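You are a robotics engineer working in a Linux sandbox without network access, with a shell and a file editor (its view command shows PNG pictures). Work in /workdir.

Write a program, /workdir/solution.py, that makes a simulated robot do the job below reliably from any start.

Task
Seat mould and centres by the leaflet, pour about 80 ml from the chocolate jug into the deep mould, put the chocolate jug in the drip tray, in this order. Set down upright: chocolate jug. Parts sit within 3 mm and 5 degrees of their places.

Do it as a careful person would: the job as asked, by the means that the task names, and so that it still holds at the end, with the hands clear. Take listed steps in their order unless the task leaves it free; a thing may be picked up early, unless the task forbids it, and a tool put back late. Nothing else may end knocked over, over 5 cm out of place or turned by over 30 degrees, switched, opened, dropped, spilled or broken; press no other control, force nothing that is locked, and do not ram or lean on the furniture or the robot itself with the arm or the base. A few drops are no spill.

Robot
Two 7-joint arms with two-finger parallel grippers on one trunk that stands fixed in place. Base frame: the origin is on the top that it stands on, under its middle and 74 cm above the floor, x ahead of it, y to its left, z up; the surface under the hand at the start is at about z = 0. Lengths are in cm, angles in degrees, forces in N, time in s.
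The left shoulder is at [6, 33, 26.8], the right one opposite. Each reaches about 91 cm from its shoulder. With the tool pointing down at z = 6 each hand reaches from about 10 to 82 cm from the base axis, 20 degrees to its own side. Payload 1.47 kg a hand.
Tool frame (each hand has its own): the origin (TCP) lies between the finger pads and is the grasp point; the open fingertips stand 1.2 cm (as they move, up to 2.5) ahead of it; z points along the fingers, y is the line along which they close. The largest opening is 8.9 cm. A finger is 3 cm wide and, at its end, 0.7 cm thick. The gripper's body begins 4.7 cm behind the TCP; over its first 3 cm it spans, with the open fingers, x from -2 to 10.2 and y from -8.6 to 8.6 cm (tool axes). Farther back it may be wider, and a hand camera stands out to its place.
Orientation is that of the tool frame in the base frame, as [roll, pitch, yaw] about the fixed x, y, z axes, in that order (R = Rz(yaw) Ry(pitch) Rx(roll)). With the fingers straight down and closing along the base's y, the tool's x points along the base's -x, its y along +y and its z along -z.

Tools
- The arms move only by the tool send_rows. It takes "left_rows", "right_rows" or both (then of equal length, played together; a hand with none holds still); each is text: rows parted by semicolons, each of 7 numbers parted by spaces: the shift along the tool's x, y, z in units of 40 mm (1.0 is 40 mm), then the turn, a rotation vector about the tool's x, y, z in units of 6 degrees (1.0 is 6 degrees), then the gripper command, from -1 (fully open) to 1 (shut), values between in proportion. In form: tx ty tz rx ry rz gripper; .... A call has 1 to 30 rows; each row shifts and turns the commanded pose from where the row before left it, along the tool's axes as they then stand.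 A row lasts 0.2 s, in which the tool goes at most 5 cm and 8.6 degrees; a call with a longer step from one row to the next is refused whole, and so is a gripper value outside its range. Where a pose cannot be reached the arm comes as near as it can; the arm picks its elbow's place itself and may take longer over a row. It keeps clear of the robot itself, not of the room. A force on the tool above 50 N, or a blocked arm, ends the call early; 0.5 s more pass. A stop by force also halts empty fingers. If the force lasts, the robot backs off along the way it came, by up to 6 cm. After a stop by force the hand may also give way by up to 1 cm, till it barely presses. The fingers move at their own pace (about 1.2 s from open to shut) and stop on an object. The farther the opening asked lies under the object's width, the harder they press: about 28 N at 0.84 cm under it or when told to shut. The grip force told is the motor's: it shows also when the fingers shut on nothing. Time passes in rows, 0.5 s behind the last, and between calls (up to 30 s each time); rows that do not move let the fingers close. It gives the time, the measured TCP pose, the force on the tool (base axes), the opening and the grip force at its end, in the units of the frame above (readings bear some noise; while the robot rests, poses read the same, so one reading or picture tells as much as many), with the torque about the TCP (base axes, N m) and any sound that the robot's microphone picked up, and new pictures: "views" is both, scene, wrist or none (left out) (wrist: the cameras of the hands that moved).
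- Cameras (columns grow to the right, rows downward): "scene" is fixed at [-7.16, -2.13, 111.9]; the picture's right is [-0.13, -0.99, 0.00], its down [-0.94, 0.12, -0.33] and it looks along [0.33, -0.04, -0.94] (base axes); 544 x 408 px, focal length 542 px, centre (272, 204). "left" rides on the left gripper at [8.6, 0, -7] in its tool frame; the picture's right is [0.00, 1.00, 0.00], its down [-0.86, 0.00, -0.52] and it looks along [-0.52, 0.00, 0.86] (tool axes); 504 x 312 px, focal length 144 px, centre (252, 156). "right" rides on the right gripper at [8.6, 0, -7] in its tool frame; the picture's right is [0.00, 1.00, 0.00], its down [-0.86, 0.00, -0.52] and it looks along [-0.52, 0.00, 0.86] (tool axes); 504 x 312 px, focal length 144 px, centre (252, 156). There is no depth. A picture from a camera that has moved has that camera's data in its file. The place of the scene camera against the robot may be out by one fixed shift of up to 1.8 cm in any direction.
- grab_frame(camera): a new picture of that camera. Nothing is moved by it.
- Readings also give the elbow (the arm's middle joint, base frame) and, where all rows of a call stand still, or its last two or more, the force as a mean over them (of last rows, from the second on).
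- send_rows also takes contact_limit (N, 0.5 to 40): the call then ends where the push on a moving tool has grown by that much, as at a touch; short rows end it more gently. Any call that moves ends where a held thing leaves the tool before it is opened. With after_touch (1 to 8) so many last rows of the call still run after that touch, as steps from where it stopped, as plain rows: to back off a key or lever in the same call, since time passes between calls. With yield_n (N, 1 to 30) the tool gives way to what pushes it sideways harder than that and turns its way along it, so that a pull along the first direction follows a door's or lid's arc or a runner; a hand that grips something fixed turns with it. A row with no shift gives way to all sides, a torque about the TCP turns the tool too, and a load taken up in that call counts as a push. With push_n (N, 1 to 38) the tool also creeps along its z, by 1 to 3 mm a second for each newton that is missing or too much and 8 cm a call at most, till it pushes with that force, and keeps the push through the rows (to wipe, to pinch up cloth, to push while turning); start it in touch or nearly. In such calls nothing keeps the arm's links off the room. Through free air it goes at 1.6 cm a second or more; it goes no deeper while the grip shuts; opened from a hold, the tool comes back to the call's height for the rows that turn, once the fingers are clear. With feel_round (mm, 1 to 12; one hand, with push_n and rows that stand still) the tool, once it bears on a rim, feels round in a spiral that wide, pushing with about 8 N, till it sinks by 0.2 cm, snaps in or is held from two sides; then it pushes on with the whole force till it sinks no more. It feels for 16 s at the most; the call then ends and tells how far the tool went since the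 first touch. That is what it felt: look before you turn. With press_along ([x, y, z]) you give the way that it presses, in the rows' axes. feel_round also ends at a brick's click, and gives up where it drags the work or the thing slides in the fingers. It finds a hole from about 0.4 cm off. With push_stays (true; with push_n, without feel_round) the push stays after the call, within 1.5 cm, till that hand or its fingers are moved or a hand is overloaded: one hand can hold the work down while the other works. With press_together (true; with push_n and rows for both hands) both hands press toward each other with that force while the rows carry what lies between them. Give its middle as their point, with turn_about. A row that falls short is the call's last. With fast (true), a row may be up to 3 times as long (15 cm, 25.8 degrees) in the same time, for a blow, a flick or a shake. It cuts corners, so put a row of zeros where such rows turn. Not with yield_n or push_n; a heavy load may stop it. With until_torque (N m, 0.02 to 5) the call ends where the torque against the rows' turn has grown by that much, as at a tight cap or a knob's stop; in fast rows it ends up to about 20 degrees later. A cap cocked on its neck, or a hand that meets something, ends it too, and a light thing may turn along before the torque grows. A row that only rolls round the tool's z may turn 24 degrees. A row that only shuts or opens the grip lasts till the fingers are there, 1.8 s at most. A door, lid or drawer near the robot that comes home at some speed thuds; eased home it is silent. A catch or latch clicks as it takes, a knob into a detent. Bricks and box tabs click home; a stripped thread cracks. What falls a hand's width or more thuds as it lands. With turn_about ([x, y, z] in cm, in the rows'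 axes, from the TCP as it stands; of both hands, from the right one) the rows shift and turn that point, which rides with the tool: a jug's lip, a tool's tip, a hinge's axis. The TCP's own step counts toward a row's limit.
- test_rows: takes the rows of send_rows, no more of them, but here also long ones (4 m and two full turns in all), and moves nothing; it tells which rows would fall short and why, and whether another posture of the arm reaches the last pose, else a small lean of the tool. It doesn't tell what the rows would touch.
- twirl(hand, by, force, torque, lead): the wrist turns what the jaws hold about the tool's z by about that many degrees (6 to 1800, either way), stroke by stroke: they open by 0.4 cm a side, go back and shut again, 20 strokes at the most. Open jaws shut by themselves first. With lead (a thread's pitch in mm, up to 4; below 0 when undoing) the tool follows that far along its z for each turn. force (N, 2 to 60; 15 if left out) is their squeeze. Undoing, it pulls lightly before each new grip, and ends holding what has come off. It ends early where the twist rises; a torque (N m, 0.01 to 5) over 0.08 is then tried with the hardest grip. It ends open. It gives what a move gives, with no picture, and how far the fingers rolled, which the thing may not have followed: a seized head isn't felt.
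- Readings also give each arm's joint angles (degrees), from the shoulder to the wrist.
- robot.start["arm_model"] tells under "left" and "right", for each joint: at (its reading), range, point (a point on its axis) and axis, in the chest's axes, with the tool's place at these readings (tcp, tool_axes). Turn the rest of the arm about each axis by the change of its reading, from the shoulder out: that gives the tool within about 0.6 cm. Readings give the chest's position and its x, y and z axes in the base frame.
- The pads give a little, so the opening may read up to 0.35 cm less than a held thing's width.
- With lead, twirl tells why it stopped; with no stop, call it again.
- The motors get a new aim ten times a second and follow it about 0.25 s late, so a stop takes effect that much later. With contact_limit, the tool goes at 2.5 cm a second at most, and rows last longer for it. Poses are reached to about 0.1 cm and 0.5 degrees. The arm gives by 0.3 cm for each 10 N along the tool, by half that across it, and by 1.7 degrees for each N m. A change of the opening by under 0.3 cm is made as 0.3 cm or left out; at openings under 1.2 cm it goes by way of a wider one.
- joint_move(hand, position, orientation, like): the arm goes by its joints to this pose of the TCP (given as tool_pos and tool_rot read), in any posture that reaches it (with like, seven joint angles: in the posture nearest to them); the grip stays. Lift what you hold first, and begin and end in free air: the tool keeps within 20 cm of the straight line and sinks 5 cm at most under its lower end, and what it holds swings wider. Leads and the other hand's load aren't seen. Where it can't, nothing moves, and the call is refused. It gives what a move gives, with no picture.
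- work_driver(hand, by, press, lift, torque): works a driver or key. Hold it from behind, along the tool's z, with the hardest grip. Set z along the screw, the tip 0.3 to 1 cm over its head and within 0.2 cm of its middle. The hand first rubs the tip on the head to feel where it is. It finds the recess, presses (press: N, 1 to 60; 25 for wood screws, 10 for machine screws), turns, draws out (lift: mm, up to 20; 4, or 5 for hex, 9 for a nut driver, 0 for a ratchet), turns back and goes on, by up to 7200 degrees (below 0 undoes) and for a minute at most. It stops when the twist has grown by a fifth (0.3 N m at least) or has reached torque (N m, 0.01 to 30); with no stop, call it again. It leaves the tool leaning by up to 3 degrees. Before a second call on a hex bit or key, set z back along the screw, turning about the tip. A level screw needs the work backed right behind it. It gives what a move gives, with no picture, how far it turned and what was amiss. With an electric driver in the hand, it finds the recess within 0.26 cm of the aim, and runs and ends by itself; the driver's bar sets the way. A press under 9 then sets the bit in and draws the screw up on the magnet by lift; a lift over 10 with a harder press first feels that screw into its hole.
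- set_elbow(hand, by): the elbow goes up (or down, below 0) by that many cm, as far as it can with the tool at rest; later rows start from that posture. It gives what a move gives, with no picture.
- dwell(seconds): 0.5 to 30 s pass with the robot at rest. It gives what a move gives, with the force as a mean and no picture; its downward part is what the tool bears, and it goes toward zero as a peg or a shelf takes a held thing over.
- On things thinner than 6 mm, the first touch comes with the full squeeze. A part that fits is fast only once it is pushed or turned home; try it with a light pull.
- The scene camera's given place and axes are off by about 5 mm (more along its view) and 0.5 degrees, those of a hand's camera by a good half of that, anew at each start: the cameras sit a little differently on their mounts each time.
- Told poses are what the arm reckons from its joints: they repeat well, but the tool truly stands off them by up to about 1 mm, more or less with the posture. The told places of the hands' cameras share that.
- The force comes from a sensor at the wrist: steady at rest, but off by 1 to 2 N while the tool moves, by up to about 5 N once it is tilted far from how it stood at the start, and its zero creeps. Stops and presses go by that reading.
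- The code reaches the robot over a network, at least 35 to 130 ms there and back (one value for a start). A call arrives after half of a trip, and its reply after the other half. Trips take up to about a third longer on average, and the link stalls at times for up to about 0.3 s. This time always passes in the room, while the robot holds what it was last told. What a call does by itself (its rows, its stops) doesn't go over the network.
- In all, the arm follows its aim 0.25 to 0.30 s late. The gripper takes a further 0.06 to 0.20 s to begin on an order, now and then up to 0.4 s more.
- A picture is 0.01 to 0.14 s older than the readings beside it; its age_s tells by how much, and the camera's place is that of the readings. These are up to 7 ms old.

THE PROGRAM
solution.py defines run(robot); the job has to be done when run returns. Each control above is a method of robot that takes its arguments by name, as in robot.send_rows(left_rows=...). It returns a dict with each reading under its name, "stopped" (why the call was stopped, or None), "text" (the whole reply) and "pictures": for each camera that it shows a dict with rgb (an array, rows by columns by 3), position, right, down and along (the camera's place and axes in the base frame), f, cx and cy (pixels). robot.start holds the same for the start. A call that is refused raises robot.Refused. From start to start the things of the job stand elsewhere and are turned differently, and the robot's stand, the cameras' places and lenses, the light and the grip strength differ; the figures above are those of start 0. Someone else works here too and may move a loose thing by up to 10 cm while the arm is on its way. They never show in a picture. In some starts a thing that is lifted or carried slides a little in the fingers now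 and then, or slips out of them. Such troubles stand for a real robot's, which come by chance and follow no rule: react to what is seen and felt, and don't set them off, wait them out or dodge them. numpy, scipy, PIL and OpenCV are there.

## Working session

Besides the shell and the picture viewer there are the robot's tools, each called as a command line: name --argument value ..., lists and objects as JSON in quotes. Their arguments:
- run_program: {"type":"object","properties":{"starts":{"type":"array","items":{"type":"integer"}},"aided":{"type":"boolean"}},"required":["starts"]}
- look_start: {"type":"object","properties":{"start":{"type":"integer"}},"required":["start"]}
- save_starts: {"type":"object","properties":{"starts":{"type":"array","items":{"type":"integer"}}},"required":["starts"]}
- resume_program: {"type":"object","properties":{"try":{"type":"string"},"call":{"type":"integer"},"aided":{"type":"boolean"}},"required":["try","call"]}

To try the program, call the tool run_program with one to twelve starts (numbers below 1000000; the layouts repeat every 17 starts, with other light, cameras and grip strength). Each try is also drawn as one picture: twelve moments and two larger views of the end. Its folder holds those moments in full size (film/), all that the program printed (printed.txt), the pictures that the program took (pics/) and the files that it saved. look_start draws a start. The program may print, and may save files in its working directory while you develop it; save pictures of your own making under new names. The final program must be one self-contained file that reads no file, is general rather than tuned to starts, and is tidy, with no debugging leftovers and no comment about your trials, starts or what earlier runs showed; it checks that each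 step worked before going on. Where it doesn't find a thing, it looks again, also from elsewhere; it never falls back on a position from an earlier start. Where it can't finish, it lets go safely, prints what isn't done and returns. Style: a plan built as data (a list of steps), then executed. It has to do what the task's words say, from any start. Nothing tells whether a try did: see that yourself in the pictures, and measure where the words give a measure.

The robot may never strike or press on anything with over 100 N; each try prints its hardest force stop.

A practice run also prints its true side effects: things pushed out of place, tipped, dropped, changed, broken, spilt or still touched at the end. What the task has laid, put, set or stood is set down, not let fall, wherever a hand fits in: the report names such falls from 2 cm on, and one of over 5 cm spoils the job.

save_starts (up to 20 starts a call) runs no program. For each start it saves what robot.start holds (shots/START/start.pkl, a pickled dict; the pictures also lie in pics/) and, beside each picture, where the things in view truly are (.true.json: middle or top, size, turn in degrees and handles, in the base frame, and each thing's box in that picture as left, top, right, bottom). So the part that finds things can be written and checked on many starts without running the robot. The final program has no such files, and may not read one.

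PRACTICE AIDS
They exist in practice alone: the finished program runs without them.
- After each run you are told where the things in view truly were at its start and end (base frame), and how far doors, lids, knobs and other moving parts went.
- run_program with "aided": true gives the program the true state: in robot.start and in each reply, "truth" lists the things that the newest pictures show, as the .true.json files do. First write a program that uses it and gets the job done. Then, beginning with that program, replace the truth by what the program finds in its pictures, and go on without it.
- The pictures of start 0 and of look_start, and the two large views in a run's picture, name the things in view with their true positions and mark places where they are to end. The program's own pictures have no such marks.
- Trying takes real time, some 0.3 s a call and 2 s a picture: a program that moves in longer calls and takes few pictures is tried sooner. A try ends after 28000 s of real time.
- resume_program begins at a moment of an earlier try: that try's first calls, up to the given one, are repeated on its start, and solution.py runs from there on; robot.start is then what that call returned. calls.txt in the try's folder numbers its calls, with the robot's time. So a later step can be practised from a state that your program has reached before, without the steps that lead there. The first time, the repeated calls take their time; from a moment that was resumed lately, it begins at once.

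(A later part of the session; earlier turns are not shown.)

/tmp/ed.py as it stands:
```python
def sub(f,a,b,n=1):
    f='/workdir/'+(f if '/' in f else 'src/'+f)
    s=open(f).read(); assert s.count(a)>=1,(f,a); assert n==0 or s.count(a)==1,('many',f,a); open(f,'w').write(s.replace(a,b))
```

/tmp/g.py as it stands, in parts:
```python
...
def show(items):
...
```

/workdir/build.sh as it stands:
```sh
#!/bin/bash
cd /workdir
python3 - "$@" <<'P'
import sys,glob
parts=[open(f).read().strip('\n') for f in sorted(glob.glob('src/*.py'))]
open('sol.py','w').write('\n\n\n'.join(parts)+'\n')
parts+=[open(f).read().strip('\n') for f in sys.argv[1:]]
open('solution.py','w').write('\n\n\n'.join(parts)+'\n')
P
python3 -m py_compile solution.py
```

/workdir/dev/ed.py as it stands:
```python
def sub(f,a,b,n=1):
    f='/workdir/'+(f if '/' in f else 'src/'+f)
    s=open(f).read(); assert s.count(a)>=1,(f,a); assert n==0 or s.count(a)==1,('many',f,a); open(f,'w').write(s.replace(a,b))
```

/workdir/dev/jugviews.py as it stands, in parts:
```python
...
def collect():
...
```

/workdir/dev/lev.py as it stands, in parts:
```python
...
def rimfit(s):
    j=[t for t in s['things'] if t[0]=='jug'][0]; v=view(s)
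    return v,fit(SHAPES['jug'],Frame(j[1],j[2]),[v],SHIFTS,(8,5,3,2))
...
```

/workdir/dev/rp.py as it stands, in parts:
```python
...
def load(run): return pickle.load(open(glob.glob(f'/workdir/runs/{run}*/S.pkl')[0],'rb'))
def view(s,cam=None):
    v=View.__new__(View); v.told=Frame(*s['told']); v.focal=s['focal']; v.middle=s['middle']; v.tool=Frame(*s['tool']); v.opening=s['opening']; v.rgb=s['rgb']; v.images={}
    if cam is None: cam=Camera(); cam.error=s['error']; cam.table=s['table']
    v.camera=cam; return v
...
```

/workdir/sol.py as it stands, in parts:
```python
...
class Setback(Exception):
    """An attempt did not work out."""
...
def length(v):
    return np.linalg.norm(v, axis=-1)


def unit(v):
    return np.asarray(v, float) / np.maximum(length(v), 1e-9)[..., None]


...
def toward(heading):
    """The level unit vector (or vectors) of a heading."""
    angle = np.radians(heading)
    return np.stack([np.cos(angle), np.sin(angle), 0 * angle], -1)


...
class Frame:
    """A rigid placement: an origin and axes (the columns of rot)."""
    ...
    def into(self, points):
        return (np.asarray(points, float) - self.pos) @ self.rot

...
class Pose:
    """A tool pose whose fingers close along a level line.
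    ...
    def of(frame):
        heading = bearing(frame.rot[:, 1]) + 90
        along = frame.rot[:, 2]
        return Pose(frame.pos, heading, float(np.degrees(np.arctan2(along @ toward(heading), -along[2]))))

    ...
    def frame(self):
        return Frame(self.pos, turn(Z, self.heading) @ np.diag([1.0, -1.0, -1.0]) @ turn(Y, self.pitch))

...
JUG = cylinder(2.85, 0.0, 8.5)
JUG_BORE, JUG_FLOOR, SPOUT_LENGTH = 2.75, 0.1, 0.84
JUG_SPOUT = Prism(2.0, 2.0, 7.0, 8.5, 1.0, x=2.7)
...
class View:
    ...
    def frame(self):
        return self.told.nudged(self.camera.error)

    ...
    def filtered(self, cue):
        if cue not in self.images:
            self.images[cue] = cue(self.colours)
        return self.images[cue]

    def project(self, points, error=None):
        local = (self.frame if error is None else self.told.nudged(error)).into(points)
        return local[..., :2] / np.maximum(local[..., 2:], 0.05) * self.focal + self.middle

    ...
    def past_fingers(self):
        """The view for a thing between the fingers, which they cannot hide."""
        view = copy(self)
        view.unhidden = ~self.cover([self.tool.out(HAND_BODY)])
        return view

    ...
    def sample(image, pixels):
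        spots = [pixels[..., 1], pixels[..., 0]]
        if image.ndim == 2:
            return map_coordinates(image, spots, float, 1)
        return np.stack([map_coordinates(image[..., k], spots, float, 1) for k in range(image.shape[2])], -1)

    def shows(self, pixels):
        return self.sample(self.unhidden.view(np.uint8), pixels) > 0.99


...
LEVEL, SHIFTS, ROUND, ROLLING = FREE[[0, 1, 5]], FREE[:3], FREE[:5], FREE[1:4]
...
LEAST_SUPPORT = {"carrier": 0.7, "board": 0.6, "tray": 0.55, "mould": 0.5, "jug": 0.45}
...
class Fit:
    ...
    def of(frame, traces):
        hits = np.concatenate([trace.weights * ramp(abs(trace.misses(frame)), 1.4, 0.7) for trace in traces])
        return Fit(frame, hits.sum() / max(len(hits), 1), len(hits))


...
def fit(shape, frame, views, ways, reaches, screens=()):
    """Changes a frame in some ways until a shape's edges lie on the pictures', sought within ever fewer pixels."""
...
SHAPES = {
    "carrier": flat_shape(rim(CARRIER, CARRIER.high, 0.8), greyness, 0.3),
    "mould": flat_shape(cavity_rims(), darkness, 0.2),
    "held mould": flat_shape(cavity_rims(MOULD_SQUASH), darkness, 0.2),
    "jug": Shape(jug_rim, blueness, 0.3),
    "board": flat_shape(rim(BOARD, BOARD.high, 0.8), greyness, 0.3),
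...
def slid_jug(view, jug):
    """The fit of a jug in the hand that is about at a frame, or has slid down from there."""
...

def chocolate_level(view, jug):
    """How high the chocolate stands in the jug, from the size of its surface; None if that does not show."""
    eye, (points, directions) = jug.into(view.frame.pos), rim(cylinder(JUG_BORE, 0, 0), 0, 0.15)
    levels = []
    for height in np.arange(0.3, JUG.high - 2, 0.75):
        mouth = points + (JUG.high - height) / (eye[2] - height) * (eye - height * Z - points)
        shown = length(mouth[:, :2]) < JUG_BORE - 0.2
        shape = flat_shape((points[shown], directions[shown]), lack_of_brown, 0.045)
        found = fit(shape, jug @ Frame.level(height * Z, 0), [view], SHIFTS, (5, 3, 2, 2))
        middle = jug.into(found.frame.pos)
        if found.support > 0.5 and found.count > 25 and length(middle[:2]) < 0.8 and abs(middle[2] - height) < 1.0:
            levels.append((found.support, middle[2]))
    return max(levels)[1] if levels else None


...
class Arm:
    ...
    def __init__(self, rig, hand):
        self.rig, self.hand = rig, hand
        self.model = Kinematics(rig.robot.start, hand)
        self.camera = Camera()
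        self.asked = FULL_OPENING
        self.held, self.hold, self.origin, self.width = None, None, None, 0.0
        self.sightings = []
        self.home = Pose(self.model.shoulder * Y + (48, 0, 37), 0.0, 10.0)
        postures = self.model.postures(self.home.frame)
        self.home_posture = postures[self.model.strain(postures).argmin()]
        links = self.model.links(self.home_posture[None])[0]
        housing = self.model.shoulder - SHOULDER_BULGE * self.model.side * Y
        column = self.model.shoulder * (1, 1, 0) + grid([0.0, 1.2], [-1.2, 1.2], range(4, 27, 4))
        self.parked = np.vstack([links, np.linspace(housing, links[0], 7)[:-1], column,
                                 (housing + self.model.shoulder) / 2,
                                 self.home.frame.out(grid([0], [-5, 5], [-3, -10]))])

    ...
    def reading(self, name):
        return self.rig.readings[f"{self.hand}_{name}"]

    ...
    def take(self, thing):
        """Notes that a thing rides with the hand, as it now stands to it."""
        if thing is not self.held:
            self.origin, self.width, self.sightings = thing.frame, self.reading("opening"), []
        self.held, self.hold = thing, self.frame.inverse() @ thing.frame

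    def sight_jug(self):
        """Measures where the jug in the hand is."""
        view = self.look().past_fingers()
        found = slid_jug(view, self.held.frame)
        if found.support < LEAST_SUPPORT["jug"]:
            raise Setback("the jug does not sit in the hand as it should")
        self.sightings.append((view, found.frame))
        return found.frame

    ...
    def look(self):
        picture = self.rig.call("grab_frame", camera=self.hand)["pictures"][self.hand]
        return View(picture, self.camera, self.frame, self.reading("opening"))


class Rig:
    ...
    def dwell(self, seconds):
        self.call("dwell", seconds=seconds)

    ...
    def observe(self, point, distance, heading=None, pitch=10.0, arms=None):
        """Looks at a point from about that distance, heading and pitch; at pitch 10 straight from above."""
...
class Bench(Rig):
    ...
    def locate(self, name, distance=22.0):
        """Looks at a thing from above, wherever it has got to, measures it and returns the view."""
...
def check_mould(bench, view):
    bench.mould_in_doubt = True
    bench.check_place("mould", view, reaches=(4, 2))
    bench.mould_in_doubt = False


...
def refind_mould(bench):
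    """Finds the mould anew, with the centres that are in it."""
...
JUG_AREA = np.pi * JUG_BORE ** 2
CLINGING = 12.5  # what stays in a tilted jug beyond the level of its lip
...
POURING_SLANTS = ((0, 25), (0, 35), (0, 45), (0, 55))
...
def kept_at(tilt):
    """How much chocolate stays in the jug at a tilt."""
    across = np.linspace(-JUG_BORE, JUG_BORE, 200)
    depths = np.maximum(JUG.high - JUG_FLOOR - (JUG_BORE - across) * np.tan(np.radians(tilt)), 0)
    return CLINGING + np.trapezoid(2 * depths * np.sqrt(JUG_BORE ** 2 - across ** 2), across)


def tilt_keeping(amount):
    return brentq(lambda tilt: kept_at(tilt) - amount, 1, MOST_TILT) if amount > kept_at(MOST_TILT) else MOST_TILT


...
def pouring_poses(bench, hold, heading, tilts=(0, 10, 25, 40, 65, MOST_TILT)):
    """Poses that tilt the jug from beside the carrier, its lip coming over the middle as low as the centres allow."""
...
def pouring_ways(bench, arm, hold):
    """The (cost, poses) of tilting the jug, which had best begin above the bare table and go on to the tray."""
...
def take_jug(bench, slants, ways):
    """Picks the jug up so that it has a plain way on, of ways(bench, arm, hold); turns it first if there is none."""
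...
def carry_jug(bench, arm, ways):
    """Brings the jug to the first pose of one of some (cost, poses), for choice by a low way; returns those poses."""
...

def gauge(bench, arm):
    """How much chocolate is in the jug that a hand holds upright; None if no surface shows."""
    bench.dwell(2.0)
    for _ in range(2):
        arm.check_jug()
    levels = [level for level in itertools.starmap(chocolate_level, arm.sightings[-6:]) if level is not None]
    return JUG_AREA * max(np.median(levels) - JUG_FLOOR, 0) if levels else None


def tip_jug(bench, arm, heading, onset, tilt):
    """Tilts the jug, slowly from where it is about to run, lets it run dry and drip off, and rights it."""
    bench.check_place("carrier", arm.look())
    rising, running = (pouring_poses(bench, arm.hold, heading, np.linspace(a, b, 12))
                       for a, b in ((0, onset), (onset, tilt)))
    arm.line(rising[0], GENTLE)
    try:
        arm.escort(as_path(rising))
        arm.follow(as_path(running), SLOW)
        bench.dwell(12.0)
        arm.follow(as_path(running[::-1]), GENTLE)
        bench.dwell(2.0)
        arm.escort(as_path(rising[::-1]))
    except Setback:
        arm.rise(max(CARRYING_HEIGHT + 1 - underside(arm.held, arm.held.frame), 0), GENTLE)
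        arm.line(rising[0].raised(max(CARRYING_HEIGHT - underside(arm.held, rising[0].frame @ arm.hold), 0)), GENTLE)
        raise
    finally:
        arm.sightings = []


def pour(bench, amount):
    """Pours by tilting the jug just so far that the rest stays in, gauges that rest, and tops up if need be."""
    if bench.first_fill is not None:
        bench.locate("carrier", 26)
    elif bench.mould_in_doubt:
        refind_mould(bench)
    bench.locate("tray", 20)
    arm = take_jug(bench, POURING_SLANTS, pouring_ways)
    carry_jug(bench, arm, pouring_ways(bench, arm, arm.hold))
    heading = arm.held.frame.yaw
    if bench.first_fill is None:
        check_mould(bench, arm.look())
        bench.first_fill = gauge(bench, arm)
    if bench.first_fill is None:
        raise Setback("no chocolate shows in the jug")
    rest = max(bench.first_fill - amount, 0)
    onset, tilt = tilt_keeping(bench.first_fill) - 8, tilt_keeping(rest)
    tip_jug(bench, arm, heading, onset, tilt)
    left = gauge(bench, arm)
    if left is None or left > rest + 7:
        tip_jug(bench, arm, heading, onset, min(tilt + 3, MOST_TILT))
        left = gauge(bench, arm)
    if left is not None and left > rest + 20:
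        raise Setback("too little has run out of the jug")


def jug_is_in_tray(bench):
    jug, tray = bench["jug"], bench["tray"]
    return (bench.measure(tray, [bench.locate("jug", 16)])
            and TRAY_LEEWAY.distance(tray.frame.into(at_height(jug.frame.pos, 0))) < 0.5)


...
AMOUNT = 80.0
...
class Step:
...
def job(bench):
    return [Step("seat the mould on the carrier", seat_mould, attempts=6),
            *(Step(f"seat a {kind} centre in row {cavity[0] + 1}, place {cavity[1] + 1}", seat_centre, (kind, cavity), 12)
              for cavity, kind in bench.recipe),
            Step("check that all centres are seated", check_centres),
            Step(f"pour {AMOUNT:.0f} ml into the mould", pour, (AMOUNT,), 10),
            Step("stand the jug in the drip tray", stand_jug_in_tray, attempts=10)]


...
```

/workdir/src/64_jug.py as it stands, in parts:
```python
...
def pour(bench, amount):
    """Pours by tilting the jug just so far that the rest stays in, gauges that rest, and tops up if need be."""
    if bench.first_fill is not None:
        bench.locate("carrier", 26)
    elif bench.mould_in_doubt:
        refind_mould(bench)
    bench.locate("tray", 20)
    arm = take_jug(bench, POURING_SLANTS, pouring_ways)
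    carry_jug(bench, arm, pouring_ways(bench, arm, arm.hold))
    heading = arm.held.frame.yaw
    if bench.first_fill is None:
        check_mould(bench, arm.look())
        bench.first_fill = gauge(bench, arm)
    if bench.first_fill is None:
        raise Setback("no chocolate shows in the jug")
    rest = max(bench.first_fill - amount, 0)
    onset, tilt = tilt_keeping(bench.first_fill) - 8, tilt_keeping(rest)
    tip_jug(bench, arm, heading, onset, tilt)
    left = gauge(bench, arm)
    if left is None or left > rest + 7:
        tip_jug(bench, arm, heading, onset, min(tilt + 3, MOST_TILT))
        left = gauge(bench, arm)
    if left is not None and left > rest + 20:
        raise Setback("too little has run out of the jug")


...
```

View /tmp/m.png

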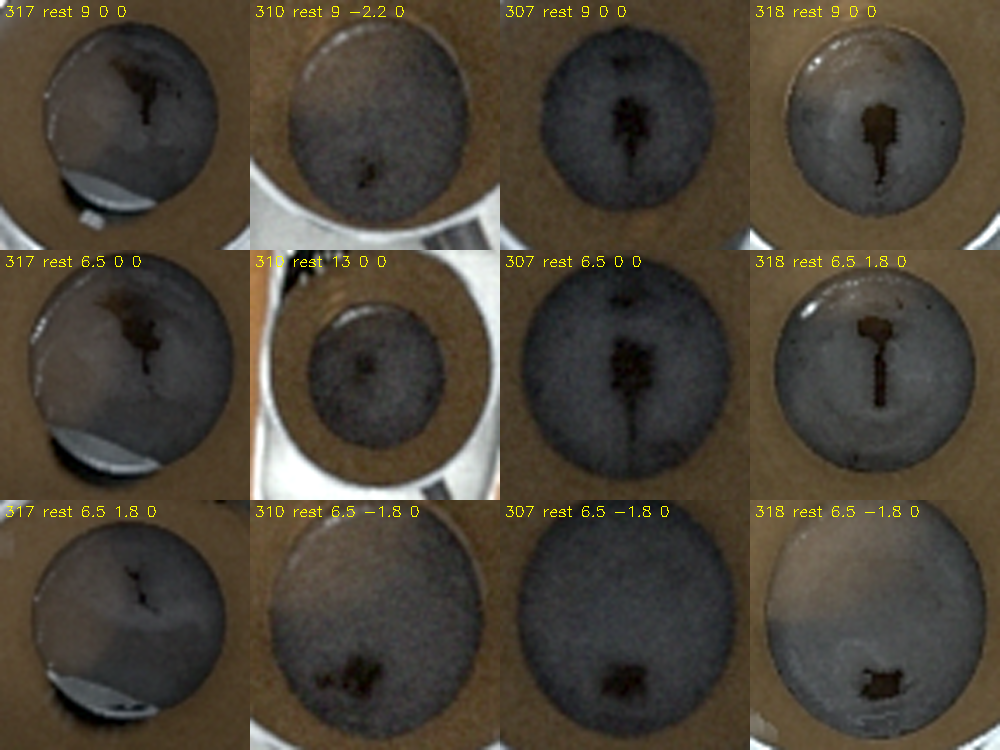

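```bash
cd /workdir
cat > dev/lev3.py <<'E'
from lev import *
import jugviews
R0=2.78
def scan(v,jug,cue,R=R0,step=1.2):
    eye=jug.into(v.frame.pos); U=toward(np.arange(0,360,4.)); H=np.arange(0,7,0.04)
    P=U*R+H[:,None,None]*Z
    mouth=P+((JUG.high-H)/(eye[2]-H))[:,None,None]*(eye-P); shown=length(mouth[...,:2])<R-0.3
    px=v.project(jug.out(P)); n=unit(v.project(jug.out(P+0.05*U))-px); img=v.filtered(cue)
    shown&=v.shows(px)
    fall=v.sample(img,px-step*n)-v.sample(img,px+step*n)
    sc=(np.clip(fall/0.06,-1,1)*shown).sum(1)/np.maximum(shown.sum(1),25)
    sc2=(np.clip(fall/0.15,-1,1)*shown).sum(1)/np.maximum(shown.sum(1),25)
    return H[sc2.argmax()],sc[sc2.argmax()]
if __name__=='__main__':
    D=jugviews.collect()
    for r,L in D.items():
        out=r[:3]+r[-4:]
        for poured in (False,True):
            for kind in ('top','held'):
                X=[x for x in L if x['kind']==kind and x['poured']==poured]
                if kind=='held': X=X[-3:] if not poured else X[:3]
                res=[]
                for x in X[:3]:
                    v=view(x['s']); v=v.past_fingers() if kind=='held' else v
                    f=fit(SHAPES['jug'],Frame(*x['frame']),[v],SHIFTS,(5,3,2)).frame
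                    res.append('%.2f(%.1f)'%scan(v,f,lack_of_brown))
                p=f" p{Pose.of(Frame(*X[0]['s']['tool'])).pitch:.0f}" if X and kind=='held' else ''
                out+=f" |{kind[0]}{p} "+' '.join(res)
        print(out)
E
./py dev/lev3.py
```

```text
029t207 |t 4.28(0.9) |h  |t  |h 
029t208 |t 4.12(0.9) |h  |t  |h 
029t209 |t 4.12(0.7) |h  |t  |h 
029t210 |t 4.20(0.8) 4.24(0.9) 4.20(0.9) |h  |t  |h 
029t211 |t 4.20(1.0) |h  |t  |h 
029t212 |t 4.20(0.9) 1.44(1.0) 0.88(0.9) |h  |t  |h 
029t213 |t 4.20(1.0) 4.04(0.9) 1.44(1.0) |h  |t  |h 
029t214 |t 4.12(0.7) 0.16(0.9) |h  |t  |h 
036t204 |t 4.32(0.9) 4.48(1.0) |h p45 4.16(0.9) 4.16(0.9) 4.20(0.9) |t  |h p45 0.92(0.7) 1.00(0.7) 0.92(0.7)
036t205 |t 3.72(0.5) |h p35 4.20(0.8) 4.20(0.7) 4.20(0.8) |t 0.24(0.9) 0.44(0.9) |h p32 0.44(0.8) 0.56(0.9) 0.52(0.9)
036t206 |t 4.24(0.7) 4.32(0.6) |h p45 4.12(0.8) 4.16(0.8) 4.12(0.9) |t  |h p45 0.56(0.6) 0.84(0.8) 0.88(0.8)
036t215 |t 4.28(0.8) |h p35 4.12(0.9) 4.08(0.9) 4.08(0.9) |t  |h p35 0.32(0.7) 0.40(0.7) 0.32(0.7)
036t216 |t 4.16(0.9) 4.36(0.9) |h p45 4.16(0.9) 4.20(0.9) 4.20(0.9) |t  |h p45 0.00(0.7) 0.04(0.8) 0.08(0.8)
036t217 |t 4.28(0.8) 4.32(0.9) |h p45 4.20(0.9) 4.20(0.9) 4.20(0.9) |t  |h p45 0.56(0.6) 1.08(0.7) 1.08(0.8)
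036t218 |t 4.08(0.9) |h p35 4.20(0.7) 4.16(0.8) 4.16(0.8) |t  |h p31 0.28(0.8) 0.00(0.7) 0.04(0.7)
036t219 |t 4.28(0.8) |h p45 4.16(0.9) 4.16(0.9) 4.20(0.9) |t  |h p45 0.48(0.7) 0.84(0.9) 0.84(0.9)
036t220 |t 4.44(0.7) 4.32(0.8) |h p35 4.20(0.8) 4.24(0.9) 4.20(0.9) |t  |h p32 0.32(0.8) 0.60(0.7) 0.68(0.8)
038t307 |t 3.56(0.6) |h p25 4.20(0.5) 4.28(0.4) 4.32(0.4) |t  |h p25 1.68(0.6) 1.68(0.5) 1.72(0.6)
038t309 |t 4.24(0.8) 4.24(0.9) |h p35 4.20(0.8) 4.20(0.9) 4.20(0.8) |t  |h p35 0.56(0.8) 0.56(0.8) 0.56(0.8)
038t310 |t 4.28(0.8) |h p26 3.92(0.9) 3.88(0.9) 3.92(0.9) |t  |h p25 0.28(0.9) 0.12(0.8) 0.08(0.8)
038t311 |t 4.32(0.9) |h p45 3.96(1.0) 3.96(1.0) 3.96(1.0) |t 0.60(1.0) |h p42 0.00(0.3) 3.08(0.3) 3.12(0.3)
038t312 |t 4.24(0.9) 4.20(1.0) |h p35 4.24(0.7) 4.24(0.6) 4.24(0.6) |t  |h p35 0.08(0.7) 0.08(0.7) 0.16(0.7)
038t317 |t 4.16(0.8) |h p25 4.08(0.8) 4.08(0.7) 4.04(0.7) |t 0.84(1.0) 0.72(1.0) |h p21 0.28(0.8) 0.28(0.8) 0.32(0.8)
038t318 |t 4.28(0.9) 4.48(0.6) |h p25 4.00(1.0) 4.00(1.0) 4.00(1.0) |t  |h p25 0.20(0.4) 0.28(0.7) 0.28(0.7)
038t319 |t 4.16(0.7) 4.20(0.7) 4.20(0.9) |h p25 3.88(0.9) 3.92(0.9) 3.92(0.9) |t 4.28(1.0) |h p25 3.76(0.9) 3.68(0.9) 3.72(0.9)
039t307 |t 3.60(0.6) |h p25 4.28(0.4) 4.24(0.4) 4.32(0.4) |t 0.24(1.0) |h p25 0.28(0.6) 0.32(0.7) 0.36(0.7)
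039t310 |t 4.36(0.8) |h p25 3.92(0.9) 3.92(0.9) 3.92(0.9) |t 0.00(1.0) |h p25 0.20(0.7) 0.00(0.7) 0.00(0.7)
039t314 |t 4.36(0.9) 4.24(1.0) |h p25 4.00(0.5) 4.00(0.5) 4.04(0.5) |t 0.80(1.0) 0.68(1.0) 0.64(1.0) |h p25 0.08(0.8) 0.00(0.8) 0.04(0.9)
039t317 |t 4.24(0.8) |h p25 4.08(0.7) 4.08(0.8) 4.08(0.7) |t 0.68(0.8) |h p21 1.40(0.4) 0.00(0.3) 0.00(0.3)
039t318 |t 4.32(0.9) 4.48(0.6) |h p26 4.04(1.0) 4.04(1.0) 4.00(1.0) |t 0.00(1.0) |h p26 0.44(1.0) 0.52(0.9) 0.48(0.9)
039t320 |t 4.24(0.9) |h p35 4.20(0.8) 4.20(0.8) 4.20(0.8) |t 1.96(1.0) 1.92(1.0) 1.84(1.0) |h p31 1.00(0.6) 1.12(0.7) 1.12(0.7)
039t321 |t 4.24(1.0) |h p45 4.20(0.9) 4.20(0.8) 4.20(0.9) |t 0.96(1.0) |h p44 1.44(0.7) 1.32(0.8) 1.40(0.8)
039t322 |t 4.20(0.8) |h p25 4.04(0.7) 4.04(0.6) 4.04(0.6) |t 1.68(1.0) |h p26 1.48(0.8) 1.48(0.9) 1.48(0.8)
```

```bash
cd /workdir && ./py - <<'E'
from lev3 import *
TR={'307':(4.03,.68),'310':(4.01,.6),'314':(4.13,.7),'317':(4.13,.6),'318':(3.99,.9),'320':(4.05,1.73),'321':(4.13,1.23),'322':(4.03,1.41)}
E={}
for d in sorted(glob.glob('runs/039_*')):
    run=os.path.basename(d); S=load(run)
    for k,t in zip(('full','rest'),TR[run[-3:]]):
        for s in S:
            if s['tag'].startswith(k):
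                v,F=rimfit(s); tg=s['tag'].split()
                for R in (2.75,2.78,2.8):
                    h,c=scan(v,F.frame,lack_of_brown,R)
                    E.setdefault((k,tg[1],'c' if tg[2:]==['0','0'] else 'o'),{}).setdefault(R,[]).append((h-t,c))
for k in sorted(E): print(k,len(E[k][2.78]),*[f"R{R}: {np.mean(np.array(e)[:,0]):+.2f}±{np.std(np.array(e)[:,0]):.2f} c{np.min(np.array(e)[:,1]):.2f}" for R,e in E[k].items()],sep='  ')
E
```

```text
('full', '13', 'c')  8  R2.75: +0.31±0.08 c0.78  R2.78: +0.13±0.08 c0.78  R2.8: +0.00±0.07 c0.78
('full', '13', 'o')  16  R2.75: +0.16±0.15 c0.62  R2.78: +0.04±0.14 c0.63  R2.8: -0.05±0.15 c0.63
('full', '6.5', 'c')  5  R2.75: +0.13±0.06 c0.76  R2.78: +0.01±0.07 c0.76  R2.8: -0.07±0.07 c0.77
('full', '6.5', 'o')  12  R2.75: +0.10±0.06 c0.70  R2.78: +0.00±0.06 c0.71  R2.8: -0.07±0.06 c0.71
('full', '9', 'c')  7  R2.75: +0.18±0.08 c0.76  R2.78: +0.02±0.07 c0.76  R2.8: -0.07±0.08 c0.76
('full', '9', 'o')  27  R2.75: +0.12±0.07 c0.66  R2.78: +0.02±0.08 c0.67  R2.8: -0.06±0.08 c0.67
('rest', '13', 'c')  7  R2.75: +0.10±0.30 c0.84  R2.78: -0.10±0.28 c0.85  R2.8: -0.23±0.24 c0.85
('rest', '13', 'o')  14  R2.75: +0.15±0.18 c0.85  R2.78: +0.01±0.18 c0.86  R2.8: -0.09±0.19 c0.86
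('rest', '6.5', 'c')  6  R2.75: +0.15±0.09 c0.89  R2.78: +0.01±0.08 c0.89  R2.8: -0.10±0.08 c0.88
('rest', '6.5', 'o')  14  R2.75: +0.11±0.12 c0.77  R2.78: -0.03±0.12 c0.77  R2.8: -0.11±0.13 c0.77
('rest', '9', 'c')  7  R2.75: +0.16±0.25 c0.89  R2.78: -0.02±0.25 c0.89  R2.8: -0.14±0.26 c0.89
('rest', '9', 'o')  21  R2.75: +0.06±0.20 c0.82  R2.78: -0.07±0.20 c0.83  R2.8: -0.16±0.21 c0.83
```

```bash
cd /workdir && ./py - <<'E'
from ed import sub
import re
p='src/34_fitting.py'; s=open(p).read()
s=s[:s.index('def chocolate_level')]+'''def chocolate_level(view, jug):
    """How high the chocolate stands in the jug, from the edge of its surface; None if that does not show."""
    eye, outward = jug.into(view.frame.pos), toward(np.arange(0, 360, 4))
    levels = np.arange(0, JUG.high - 1.5, 0.04)[:, None, None]
    edges = JUG_BORE * outward + levels * Z
    pixels = view.project(jug.out(edges))
    at_mouth = edges + (JUG.high - levels) / (eye[2] - levels) * (eye - edges)
    shown = (length(at_mouth[..., :2]) < JUG_BORE - 0.3) & view.shows(pixels)
    across = 1.2 * unit(view.project(jug.out(edges + 0.05 * outward)) - pixels)
    inside, outside = (view.sample(view.filtered(lack_of_brown), pixels + side * across) for side in (-1, 1))
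    scores = (np.clip((inside - outside) / 0.12, -1, 1) * shown).sum(1) / np.maximum(shown.sum(1), 25)
    return levels.flat[scores.argmax()] if scores.max() > 0.25 else None
'''
open(p,'w').write(s)
sub('20_things.py','2.75, 0.1, 0.84','2.78, 0.1, 0.84')
sub('40_arms.py','        self.sightings = []\n','')
sub('40_arms.py','self.origin, self.width, self.sightings = thing.frame, self.reading("opening"), []','self.origin, self.width = thing.frame, self.reading("opening")')
sub('40_arms.py','''        view = self.look().past_fingers()
        found = slid_jug(view, self.held.frame)
''','''        found = slid_jug(self.look().past_fingers(), self.held.frame)
''')
sub('40_arms.py','        self.sightings.append((view, found.frame))\n','')
p='src/64_jug.py'; s=open(p).read()
a=s.index('def gauge(bench, arm)'); b=s.index('def tip_jug')
s=s[:a]+'''def contents(view, jug):
    """How much chocolate a view shows in a jug that is upright at about a frame; nan if it shows none."""
    found = slid_jug(view, jug)
    level = chocolate_level(view, found.frame) if found.support > LEAST_SUPPORT["jug"] else None
    return np.nan if level is None else JUG_AREA * (level - JUG_FLOOR)


def gauge(bench):
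    """How much chocolate is in the standing jug, from two looks into it that agree."""
    bench.locate("jug", 16)
    jug, amounts = bench["jug"].frame, []
    for distance, pitch in ((11, 10), (10.5, 2), (12, 18), (14, 10)):
        amount = contents(bench.observe(jug.out(JUG.high * Z), distance, pitch=pitch), jug)
        for other in amounts:
            if abs(amount - other) < 8:
                return (amount + other) / 2
        amounts.append(amount)
    raise Setback("the level in the jug cannot be made out")


'''+s[b:]
s=s.replace('''        raise
    finally:
        arm.sightings = []
''','''        raise
''')
a=s.index('def pour(bench'); b=s.index('def jug_is_in_tray')
s=s[:a]+'''def pour(bench, amount, leeway):
    """Tilts the jug just so far that the rest stays in, unless all but some leeway of the amount has run out."""
    fill = gauge(bench)
    if bench.first_fill is None and fill < amount:
        raise Setback("the jug seems to hold too little")
    bench.first_fill = bench.first_fill or fill
    rest, untouched = max(bench.first_fill - amount, CLINGING), fill > bench.first_fill - 8
    if fill < rest + leeway:
        print(f"About {bench.first_fill - fill:.0f} of {bench.first_fill:.0f} ml are poured.")
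        return
    if untouched and bench.mould_in_doubt:
        refind_mould(bench)
    bench.locate("carrier", 26)
    bench.locate("tray", 20)
    arm = take_jug(bench, POURING_SLANTS, pouring_ways)
    carry_jug(bench, arm, pouring_ways(bench, arm, arm.hold))
    if untouched:
        check_mould(bench, arm.look())
    tip_jug(bench, arm, tilt_keeping(max(fill, 50)) - 8, tilt_keeping(rest))
    bench.dwell(3.0)
    if not contents(arm.look().past_fingers(), arm.held.frame) < rest + 28:
        raise Setback("too little seems to have run out of the jug")


'''+s[b:]
s=s.replace('def tip_jug(bench, arm, heading, onset, tilt)','def tip_jug(bench, arm, onset, tilt)').replace('pouring_poses(bench, arm.hold, heading, np.linspace(a, b, 12))','pouring_poses(bench, arm.hold, arm.held.frame.yaw, np.linspace(a, b, 12))')
open(p,'w').write(s)
sub('90_plan.py','''pour, (AMOUNT,), 10),
            Step("stand the jug in the drip tray", stand_jug_in_tray, attempts=10)]''','''pour, (AMOUNT, 6.0), 10),
            Step("stand the jug in the drip tray", stand_jug_in_tray, attempts=10),
            Step("check the amount and top it up if need be", pour, (AMOUNT, 12.0), 6),
            Step("check that the jug is in the drip tray", stand_jug_in_tray, attempts=10)]''')
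E
sed -i 's/_wrap(.chocolate_level.); _wrap(.gauge.);/_wrap("contents"); _wrap("gauge");/' dev/log.py
./build.sh; sed -n '/^def tip_jug/,/^def pour(/p' src/64_jug.py; ./py - <<'E'
from lev3 import *
import sol
print([ (t,round(kept_at(t),1)) for t in (55,60,65,70,78,82,85,87,89.9)])
D=pickle.load(open('/tmp/jugviews.pkl','rb')); R={}
for r,L in D.items():
    for poured in (False,True):
        X=[x for x in L if x['kind']=='held' and x['poured']==poured]; X=X[-1:] if not poured else X[2:3]
        for x in X: R.setdefault(poured,[]).append(round(float(contents(view(x['s']).past_fingers(),Frame(*x['frame']))),0))
print(R)
E
```

```text
def tip_jug(bench, arm, onset, tilt):
    """Tilts the jug, slowly from where it is about to run, lets it run dry and drip off, and rights it."""
    bench.check_place("carrier", arm.look())
    rising, running = (pouring_poses(bench, arm.hold, arm.held.frame.yaw, np.linspace(a, b, 12))
                       for a, b in ((0, onset), (onset, tilt)))
    arm.line(rising[0], GENTLE)
    try:
        arm.escort(as_path(rising))
        arm.follow(as_path(running), SLOW)
        bench.dwell(12.0)
        arm.follow(as_path(running[::-1]), GENTLE)
        bench.dwell(2.0)
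        arm.escort(as_path(rising[::-1]))
    except Setback:
        arm.rise(max(CARRYING_HEIGHT + 1 - underside(arm.held, arm.held.frame), 0), GENTLE)
        arm.line(rising[0].raised(max(CARRYING_HEIGHT - underside(arm.held, rising[0].frame @ arm.hold), 0)), GENTLE)
        raise


def pour(bench, amount, leeway):
[(55, np.float64(120.0)), (60, np.float64(100.4)), (65, np.float64(80.4)), (70, np.float64(61.7)), (78, np.float64(35.8)), (82, np.float64(25.4)), (85, np.float64(18.9)), (87, np.float64(15.5)), (89.9, np.float64(12.5))]
{False: [100.0, 100.0, 99.0, 97.0, 100.0, 99.0, 99.0, 100.0, 100.0, nan, 100.0, 93.0, 94.0, 101.0, 96.0, 95.0, 93.0, nan, 93.0, 97.0, 97.0, 95.0, 100.0, 100.0, 95.0], True: [20.0, 8.0, 18.0, 6.0, 1.0, 24.0, -1.0, 18.0, 14.0, 39.0, 11.0, -0.0, nan, 1.0, 5.0, 4.0, 88.0, 6.0, -2.0, -1.0, nan, 10.0, 26.0, 32.0, 34.0]}
```

```bash
cd /workdir && ./py - <<'E'
from ed import sub
sub('64_jug.py','tilt_keeping(max(fill, 50)) - 8','tilt_keeping(bench.first_fill) - 8')
E
./build.sh; sed -n 177,276p runs/038_start314/log.txt | grep -v " look " | cut -c1-150 | head -75
```

```text
 211.2 STEP seat a marshmallow centre in row 3, place 1 (call 127)
 213.9   #128 joint l [13.3   2.8   9.64] h-125 p10 q[44, -25, 33, 163, 36, 37, -79] o2.68 g0.0 F[-0.3, 0.3, 0.2]   
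 213.9     fit standing centre [36] s0.72/24 [ 8.57 -2.94  1.  ] y0.0 t0.0 moved[-0.16 -0.02  0.  ] true [ 8.8 -3.   1.3] y-146.0 t20 d[-0.23  0.06]
 217.4   #130 joint l [13.3   2.84 37.03] h-125 p10 q[13, -49, 32, 125, 34, 97, -84] o2.68 g0.2 F[-0.5, 0.3, 0.1]   
 217.4   REFUSED joint_move was refused: it found no way there; nothing moved left [52.0, 19.0, 25.0, 71.0, 7.0, 118.0, -148.0] [15.1 -9.9 37. ]
 222.0   #132 send_ l [15.07 -9.91  5.63] h133 p30 q o2.68 g0.1 F[0.0, 0.5, -0.9]   play<follow<<lambda>
 225.8   #134 joint l [48.01 33.08 37.04] h0 p10 q[-5, -19, 4, 116, 2, 74, -1] o2.68 g0.2 F[-0.3, 0.1, 0.2]   
 228.8   #135 joint r [ 31.82 -14.76  15.01] h109 p20 q[-24, -36, 45, 154, 50, 66, -121] o8.87 g0.1 F[0.3, -0.4, -0.3]   
 230.8   #136 joint r [15.61  3.47  5.61] h-137 p30 q[26, 26, 45, 123, -4, 65, -148] o8.87 g0.2 F[-0.4, -0.3, 0.1]   
 230.8     studied marshmallow [ 8.78 -2.99  1.29] tilt 21 axis -177 true [ 8.8 -3.   1.3] y-146.0 t20 d[-0.02  0.01] 28
 233.3   #138 send_ l [48.02 33.04 37.02] h-0 p10 q o3.37 g0.1 F[-0.2, 0.0, 0.4]   grip<pick_centre<restage
 235.8   #139 joint r [ 31.79 -14.83  15.  ] h109 p20 q[-25, -35, 45, 154, 50, 66, -122] o8.87 g0.1 F[0.2, -0.4, -0.5]   
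 238.3   #140 joint r [ 48.03 -33.04  36.97] h-0 p10 q[-83, -46, 53, 113, 41, 90, -34] o8.87 g0.1 F[0.1, -0.2, -0.2]   
 240.8   #141 joint l [ 9.28 -2.9   8.03] h3 p-12 q[66, -4, 13, 149, 21, 38, 66] o3.37 g0.0 F[0.2, 0.2, -0.2]   
 240.8     fit centre [39] s0.90/52 [ 8.69 -2.97  1.29] y-176.5 t20.8 moved[-0.09  0.02  0.  ] true [ 8.8 -3.   1.3] y-146.0 t20 d[-0.11  0.03]
 245.0   #143 send_ l [ 9.37 -3.    4.15] h4 p-12 q o3.37 g0.0 F[0.2, 0.4, -0.1]   play<feel<pick_centre
 245.0     fit centre [40] s0.84/50 [ 8.57 -2.94  1.29] y-176.5 t20.8 moved[-0.12  0.03  0.  ] true [ 8.8 -3.   1.3] y-146.0 t20 d[-0.23  0.06]
 246.4   #145 send_ l [ 9.37 -3.01  4.17] h4 p-12 q o2.0 g0.3 F[0.1, 0.3, 0.2]   grip<pinch<g
 247.5   #146 dwell l [ 9.37 -3.01  4.17] h4 p-12 q o2.0 g1.0 F[0.1, 0.3, 0.2]   
 247.5     pinch marshmallow 1.97 1.0
 249.3   #147 send_ l [ 9.38 -2.99  8.34] h4 p-12 q o2.0 g0.7 F[0.1, 0.4, -0.2]   play<follow<line
 250.4   #148 dwell l [ 9.37 -2.97  8.32] h4 p-12 q o2.0 g0.5 F[0.2, 0.4, -0.2]   
 253.3   #149 send_ l [12.19 -9.21  8.22] h-51 p-19 q o2.0 g1.2 F[0.1, 0.1, -0.3]   play<follow<<lambda>
 254.3   #150 send_ l [12.17 -9.16  8.12] h-51 p-19 q o2.0 g0.8 F[0.1, 0.1, -0.2]   play<feel<lower
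 254.3 SETBACK the left arm fell short of [ 13. -10.   4.]
 257.2   #151 send_ l [ 9.41 -2.99  8.36] h3 p-12 q o2.0 g0.6 F[0.1, 0.0, -0.1]   play<follow<<lambda>
 258.3   #152 dwell l [ 9.42 -3.01  8.36] h3 p-12 q o2.0 g0.8 F[0.1, 0.3, -0.1]   
 262.6   #153 send_ l [ 9.33 -2.96  4.19] h4 p-12 q o2.0 g0.4 F[0.0, 0.4, 0.0]   play<feel<lower
 263.8     TRUTH marshmallow centre [ 8.7 -3.   1.2] 17 -> [ 8.9 -3.1  1. ] 0
 263.8   #154 send_ l [ 9.37 -3.06  4.19] h4 p-12 q o3.4 g0.0 F[-0.3, 0.4, 0.2]   grip<let_go<set_down
 267.5   #155 send_ l [ 9.28 -3.05 17.24] h4 p-12 q o3.4 g0.0 F[-0.1, 0.2, 0.1]   play<follow<line
 271.0   #156 joint l [47.95 32.89 36.97] h0 p10 q[1, -19, -1, 116, 0, 73, 0] o3.4 g0.0 F[0.1, 0.2, 0.6]   
 274.2   #157 joint l [12.94  2.83  9.89] h-126 p10 q[41, -26, 37, 163, 39, 39, -81] o3.4 g0.1 F[-0.5, -0.2, 0.0]   
 274.2     fit standing centre [41] s0.92/24 [ 8.89 -3.08  1.  ] y0.0 t0.0 moved[-0.01 -0.04  0.  ] true [ 8.9 -3.1  1. ] y-146.0 t0 d[-0.01  0.02]
 277.6   #159 joint l [13.58 -4.03 37.05] h179 p20 q[74, -14, -7, 109, 17, 93, -114] o3.4 g0.0 F[-0.1, 0.6, -0.3]   
 279.9   #160 joint l [ 14.17 -10.88   5.7 ] h124 p30 q[38, 40, 44, 103, -15, 76, -148] o3.4 g0.0 F[-0.1, 0.5, -0.3]   
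 279.9   REFUSED joint_move was refused: it found no way there; nothing moved left [38.0, 25.0, 44.0, 103.0, -15.0, 76.0, -148.0] [ 17.7 -13.5  15. ]
 283.2   #163 joint l [ 26.66 -10.53   8.29] h149 p20 q[37, 35, 33, 98, -16, 76, -133] o3.4 g0.0 F[0.3, 0.1, -0.2]   
 285.9   #164 joint l [18.03 -0.86  5.67] h-166 p30 q[45, 6, 12, 143, 37, 48, -139] o3.4 g0.1 F[-0.1, 0.6, -0.3]   
 285.9     fit standing centre [41, 42, 43] s0.86/121 [ 8.95 -3.19  1.  ] y0.0 t0.0 moved[ 0.02 -0.01  0.  ] true [ 8.9 -3.1  1. ] y-146.0 t0 d[ 0.05 
 285.9     studied marshmallow [ 8.95 -3.19  1.  ] tilt 0 axis 0 true [ 8.9 -3.1  1. ] y-146.0 t0 d[ 0.05 -0.09] 28
 289.5   #166 send_ l [18.04 -0.86  5.67] h-166 p30 q o2.68 g0.1 F[-0.3, 0.6, -0.4]   grip<pick_centre<restage
 290.8   #167 joint l [21.28 -3.96 14.79] h-167 p22 q[44, -8, 13, 142, 37, 48, -139] o2.68 g0.0 F[0.3, 0.5, -0.1]   
 290.8   REFUSED joint_move was refused: it found no way there; nothing moved left [81.0, -13.0, -0.0, 140.0, 10.0, 47.0, 29.0] [ 9.9 -7.2 17.9]
 296.0   #169 joint l [ 9.34 -3.67  7.81] h-45 p-12 q[65, 2, 16, 140, 9, 47, 30] o2.68 g0.1 F[0.2, 0.2, 0.2]   
 296.0     fit standing centre [44] s0.95/50 [ 8.91 -3.07  1.  ] y0.0 t0.0 moved[-0.04  0.12  0.  ] true [ 8.9 -3.1  1. ] y-146.0 t0 d[0.01 0.03]
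 300.1   #171 send_ l [ 9.31 -3.49  3.78] h-45 p-12 q o2.68 g0.0 F[0.4, -0.2, -0.1]   play<feel<pick_centre
 300.1     fit standing centre [45] s0.70/26 [ 8.84 -3.04  1.  ] y0.0 t0.0 moved[-0.07  0.03  0.  ] true [ 8.9 -3.1  1. ] y-146.0 t0 d[-0.06  0.06]
 301.3   #173 send_ l [ 9.31 -3.5   3.77] h-45 p-12 q o2.03 g0.3 F[0.3, 0.0, -0.2]   grip<pinch<g
 302.4   #174 dwell l [ 9.3  -3.5   3.77] h-45 p-12 q o2.03 g0.6 F[0.4, 0.0, -0.3]   
 303.5   #175 dwell l [ 9.31 -3.5   3.77] h-45 p-12 q o2.03 g0.9 F[0.3, 0.0, -0.3]   
 303.5     pinch marshmallow 1.97 0.9
 305.4   #176 send_ l [ 9.33 -3.48  7.96] h-45 p-12 q o2.03 g0.4 F[0.1, 0.1, -0.6]   play<follow<line
 306.5   #177 dwell l [ 9.33 -3.48  7.95] h-45 p-12 q o2.03 g0.9 F[0.2, 0.0, -0.2]   
 308.2   #178 send_ l [12.37 -9.51  7.99] h-57 p-12 q o2.03 g0.8 F[0.1, 0.2, 0.2]   play<follow<<lambda>
 312.4   #179 send_ l [12.22 -9.47  3.72] h-57 p-12 q o2.03 g1.1 F[0.5, -0.3, 0.4]   play<feel<lower
 313.7   #180 send_ l [12.22 -9.47  3.72] h-57 p-12 q o3.44 g0.1 F[0.5, -0.1, 0.0]   grip<let_go<set_down
 316.7   #181 send_ l [12.22 -9.45 11.69] h-57 p-12 q o3.44 g0.0 F[0.1, 0.0, -0.1]   play<follow<line
 318.8   #182 joint l [13.4  -1.93  9.57] h-102 p10 q[79, -13, -2, 158, 9, 26, -33] o3.44 g0.1 F[-0.2, 0.1, 0.6]   
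 318.8     fit standing centre [46] s1.00/24 [11.94 -8.99  1.  ] y0.0 t0.0 moved[-0.02 -0.03  0.  ] true [11.9 -9.   1. ] y-159.0 t0 d[0.04 0.01]
 318.8     studied marshmallow [11.94 -8.99  1.  ] tilt 0 axis 0 true [11.9 -9.   1. ] y-159.0 t0 d[0.04 0.01] 28
 318.8     seat_miss 39.81 [-14.04  37.24  -0.9 ]
 322.5   #184 joint l [48.03 33.01 37.06] h0 p10 q[1, -19, -1, 116, 0, 73, 0] o3.44 g0.1 F[0.1, 0.1, 0.4]   
 324.7   #185 joint l [11.93 -9.01  7.78] h-65 p0 q[72, 6, 9, 138, -2, 36, 18] o3.44 g0.1 F[0.3, 0.1, 0.1]   
 324.7     fit standing centre [47] s0.94/49 [11.93 -9.    1.  ] y0.0 t0.0 moved[-0.01 -0.01  0.  ] true [11.9 -9.   1. ] y-159.0 t0 d[0.03 0.  ]
 328.9   #187 send_ l [11.93 -9.01  3.93] h-65 p0 q o3.44 g0.1 F[0.3, 0.0, 0.4]   play<feel<pick_centre
 328.9     fit standing centre [48] s0.83/49 [11.95 -8.95  1.  ] y0.0 t0.0 moved[0.02 0.05 0.  ] true [11.9 -9.   1. ] y-159.0 t0 d[0.05 0.05]
 330.4   #189 send_ l [11.93 -9.02  3.94] h-65 p0 q o1.96 g1.2 F[0.1, 0.1, 0.4]   grip<pinch<g
 331.5   #190 dwell l [11.93 -9.02  3.94] h-65 p0 q o1.96 g0.6 F[0.2, -0.2, 0.3]   
 332.6   #191 dwell l [11.93 -9.02  3.94] h-65 p0 q o1.96 g0.7 F[0.0, -0.1, 0.3]   
 332.6     pinch marshmallow 1.97 0.7
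 334.4   #192 send_ l [11.97 -9.02  8.17] h-65 p0 q o1.96 g1.4 F[0.0, 0.2, 0.1]   play<follow<line
 339.3   #193 send_ l [51.73 -8.7   8.15] h-21 p-0 q o1.96 g0.7 F[0.1, -0.1, 0.2]   play<follow<<lambda>
 340.4   #194 dwell l [51.72 -8.7   8.14] h-20 p-0 q o1.96 g1.3 F[0.1, 0.1, 0.3]   
 340.4     fit standing centre [49] s0.76/15 [51.63 -8.6   5.2 ] y45.2 t0.4 moved[-0.06  0.08  0.  ] true [51.7 -8.7  5.2] y-114.0 t0 d[-0.07  0.1 ]
```

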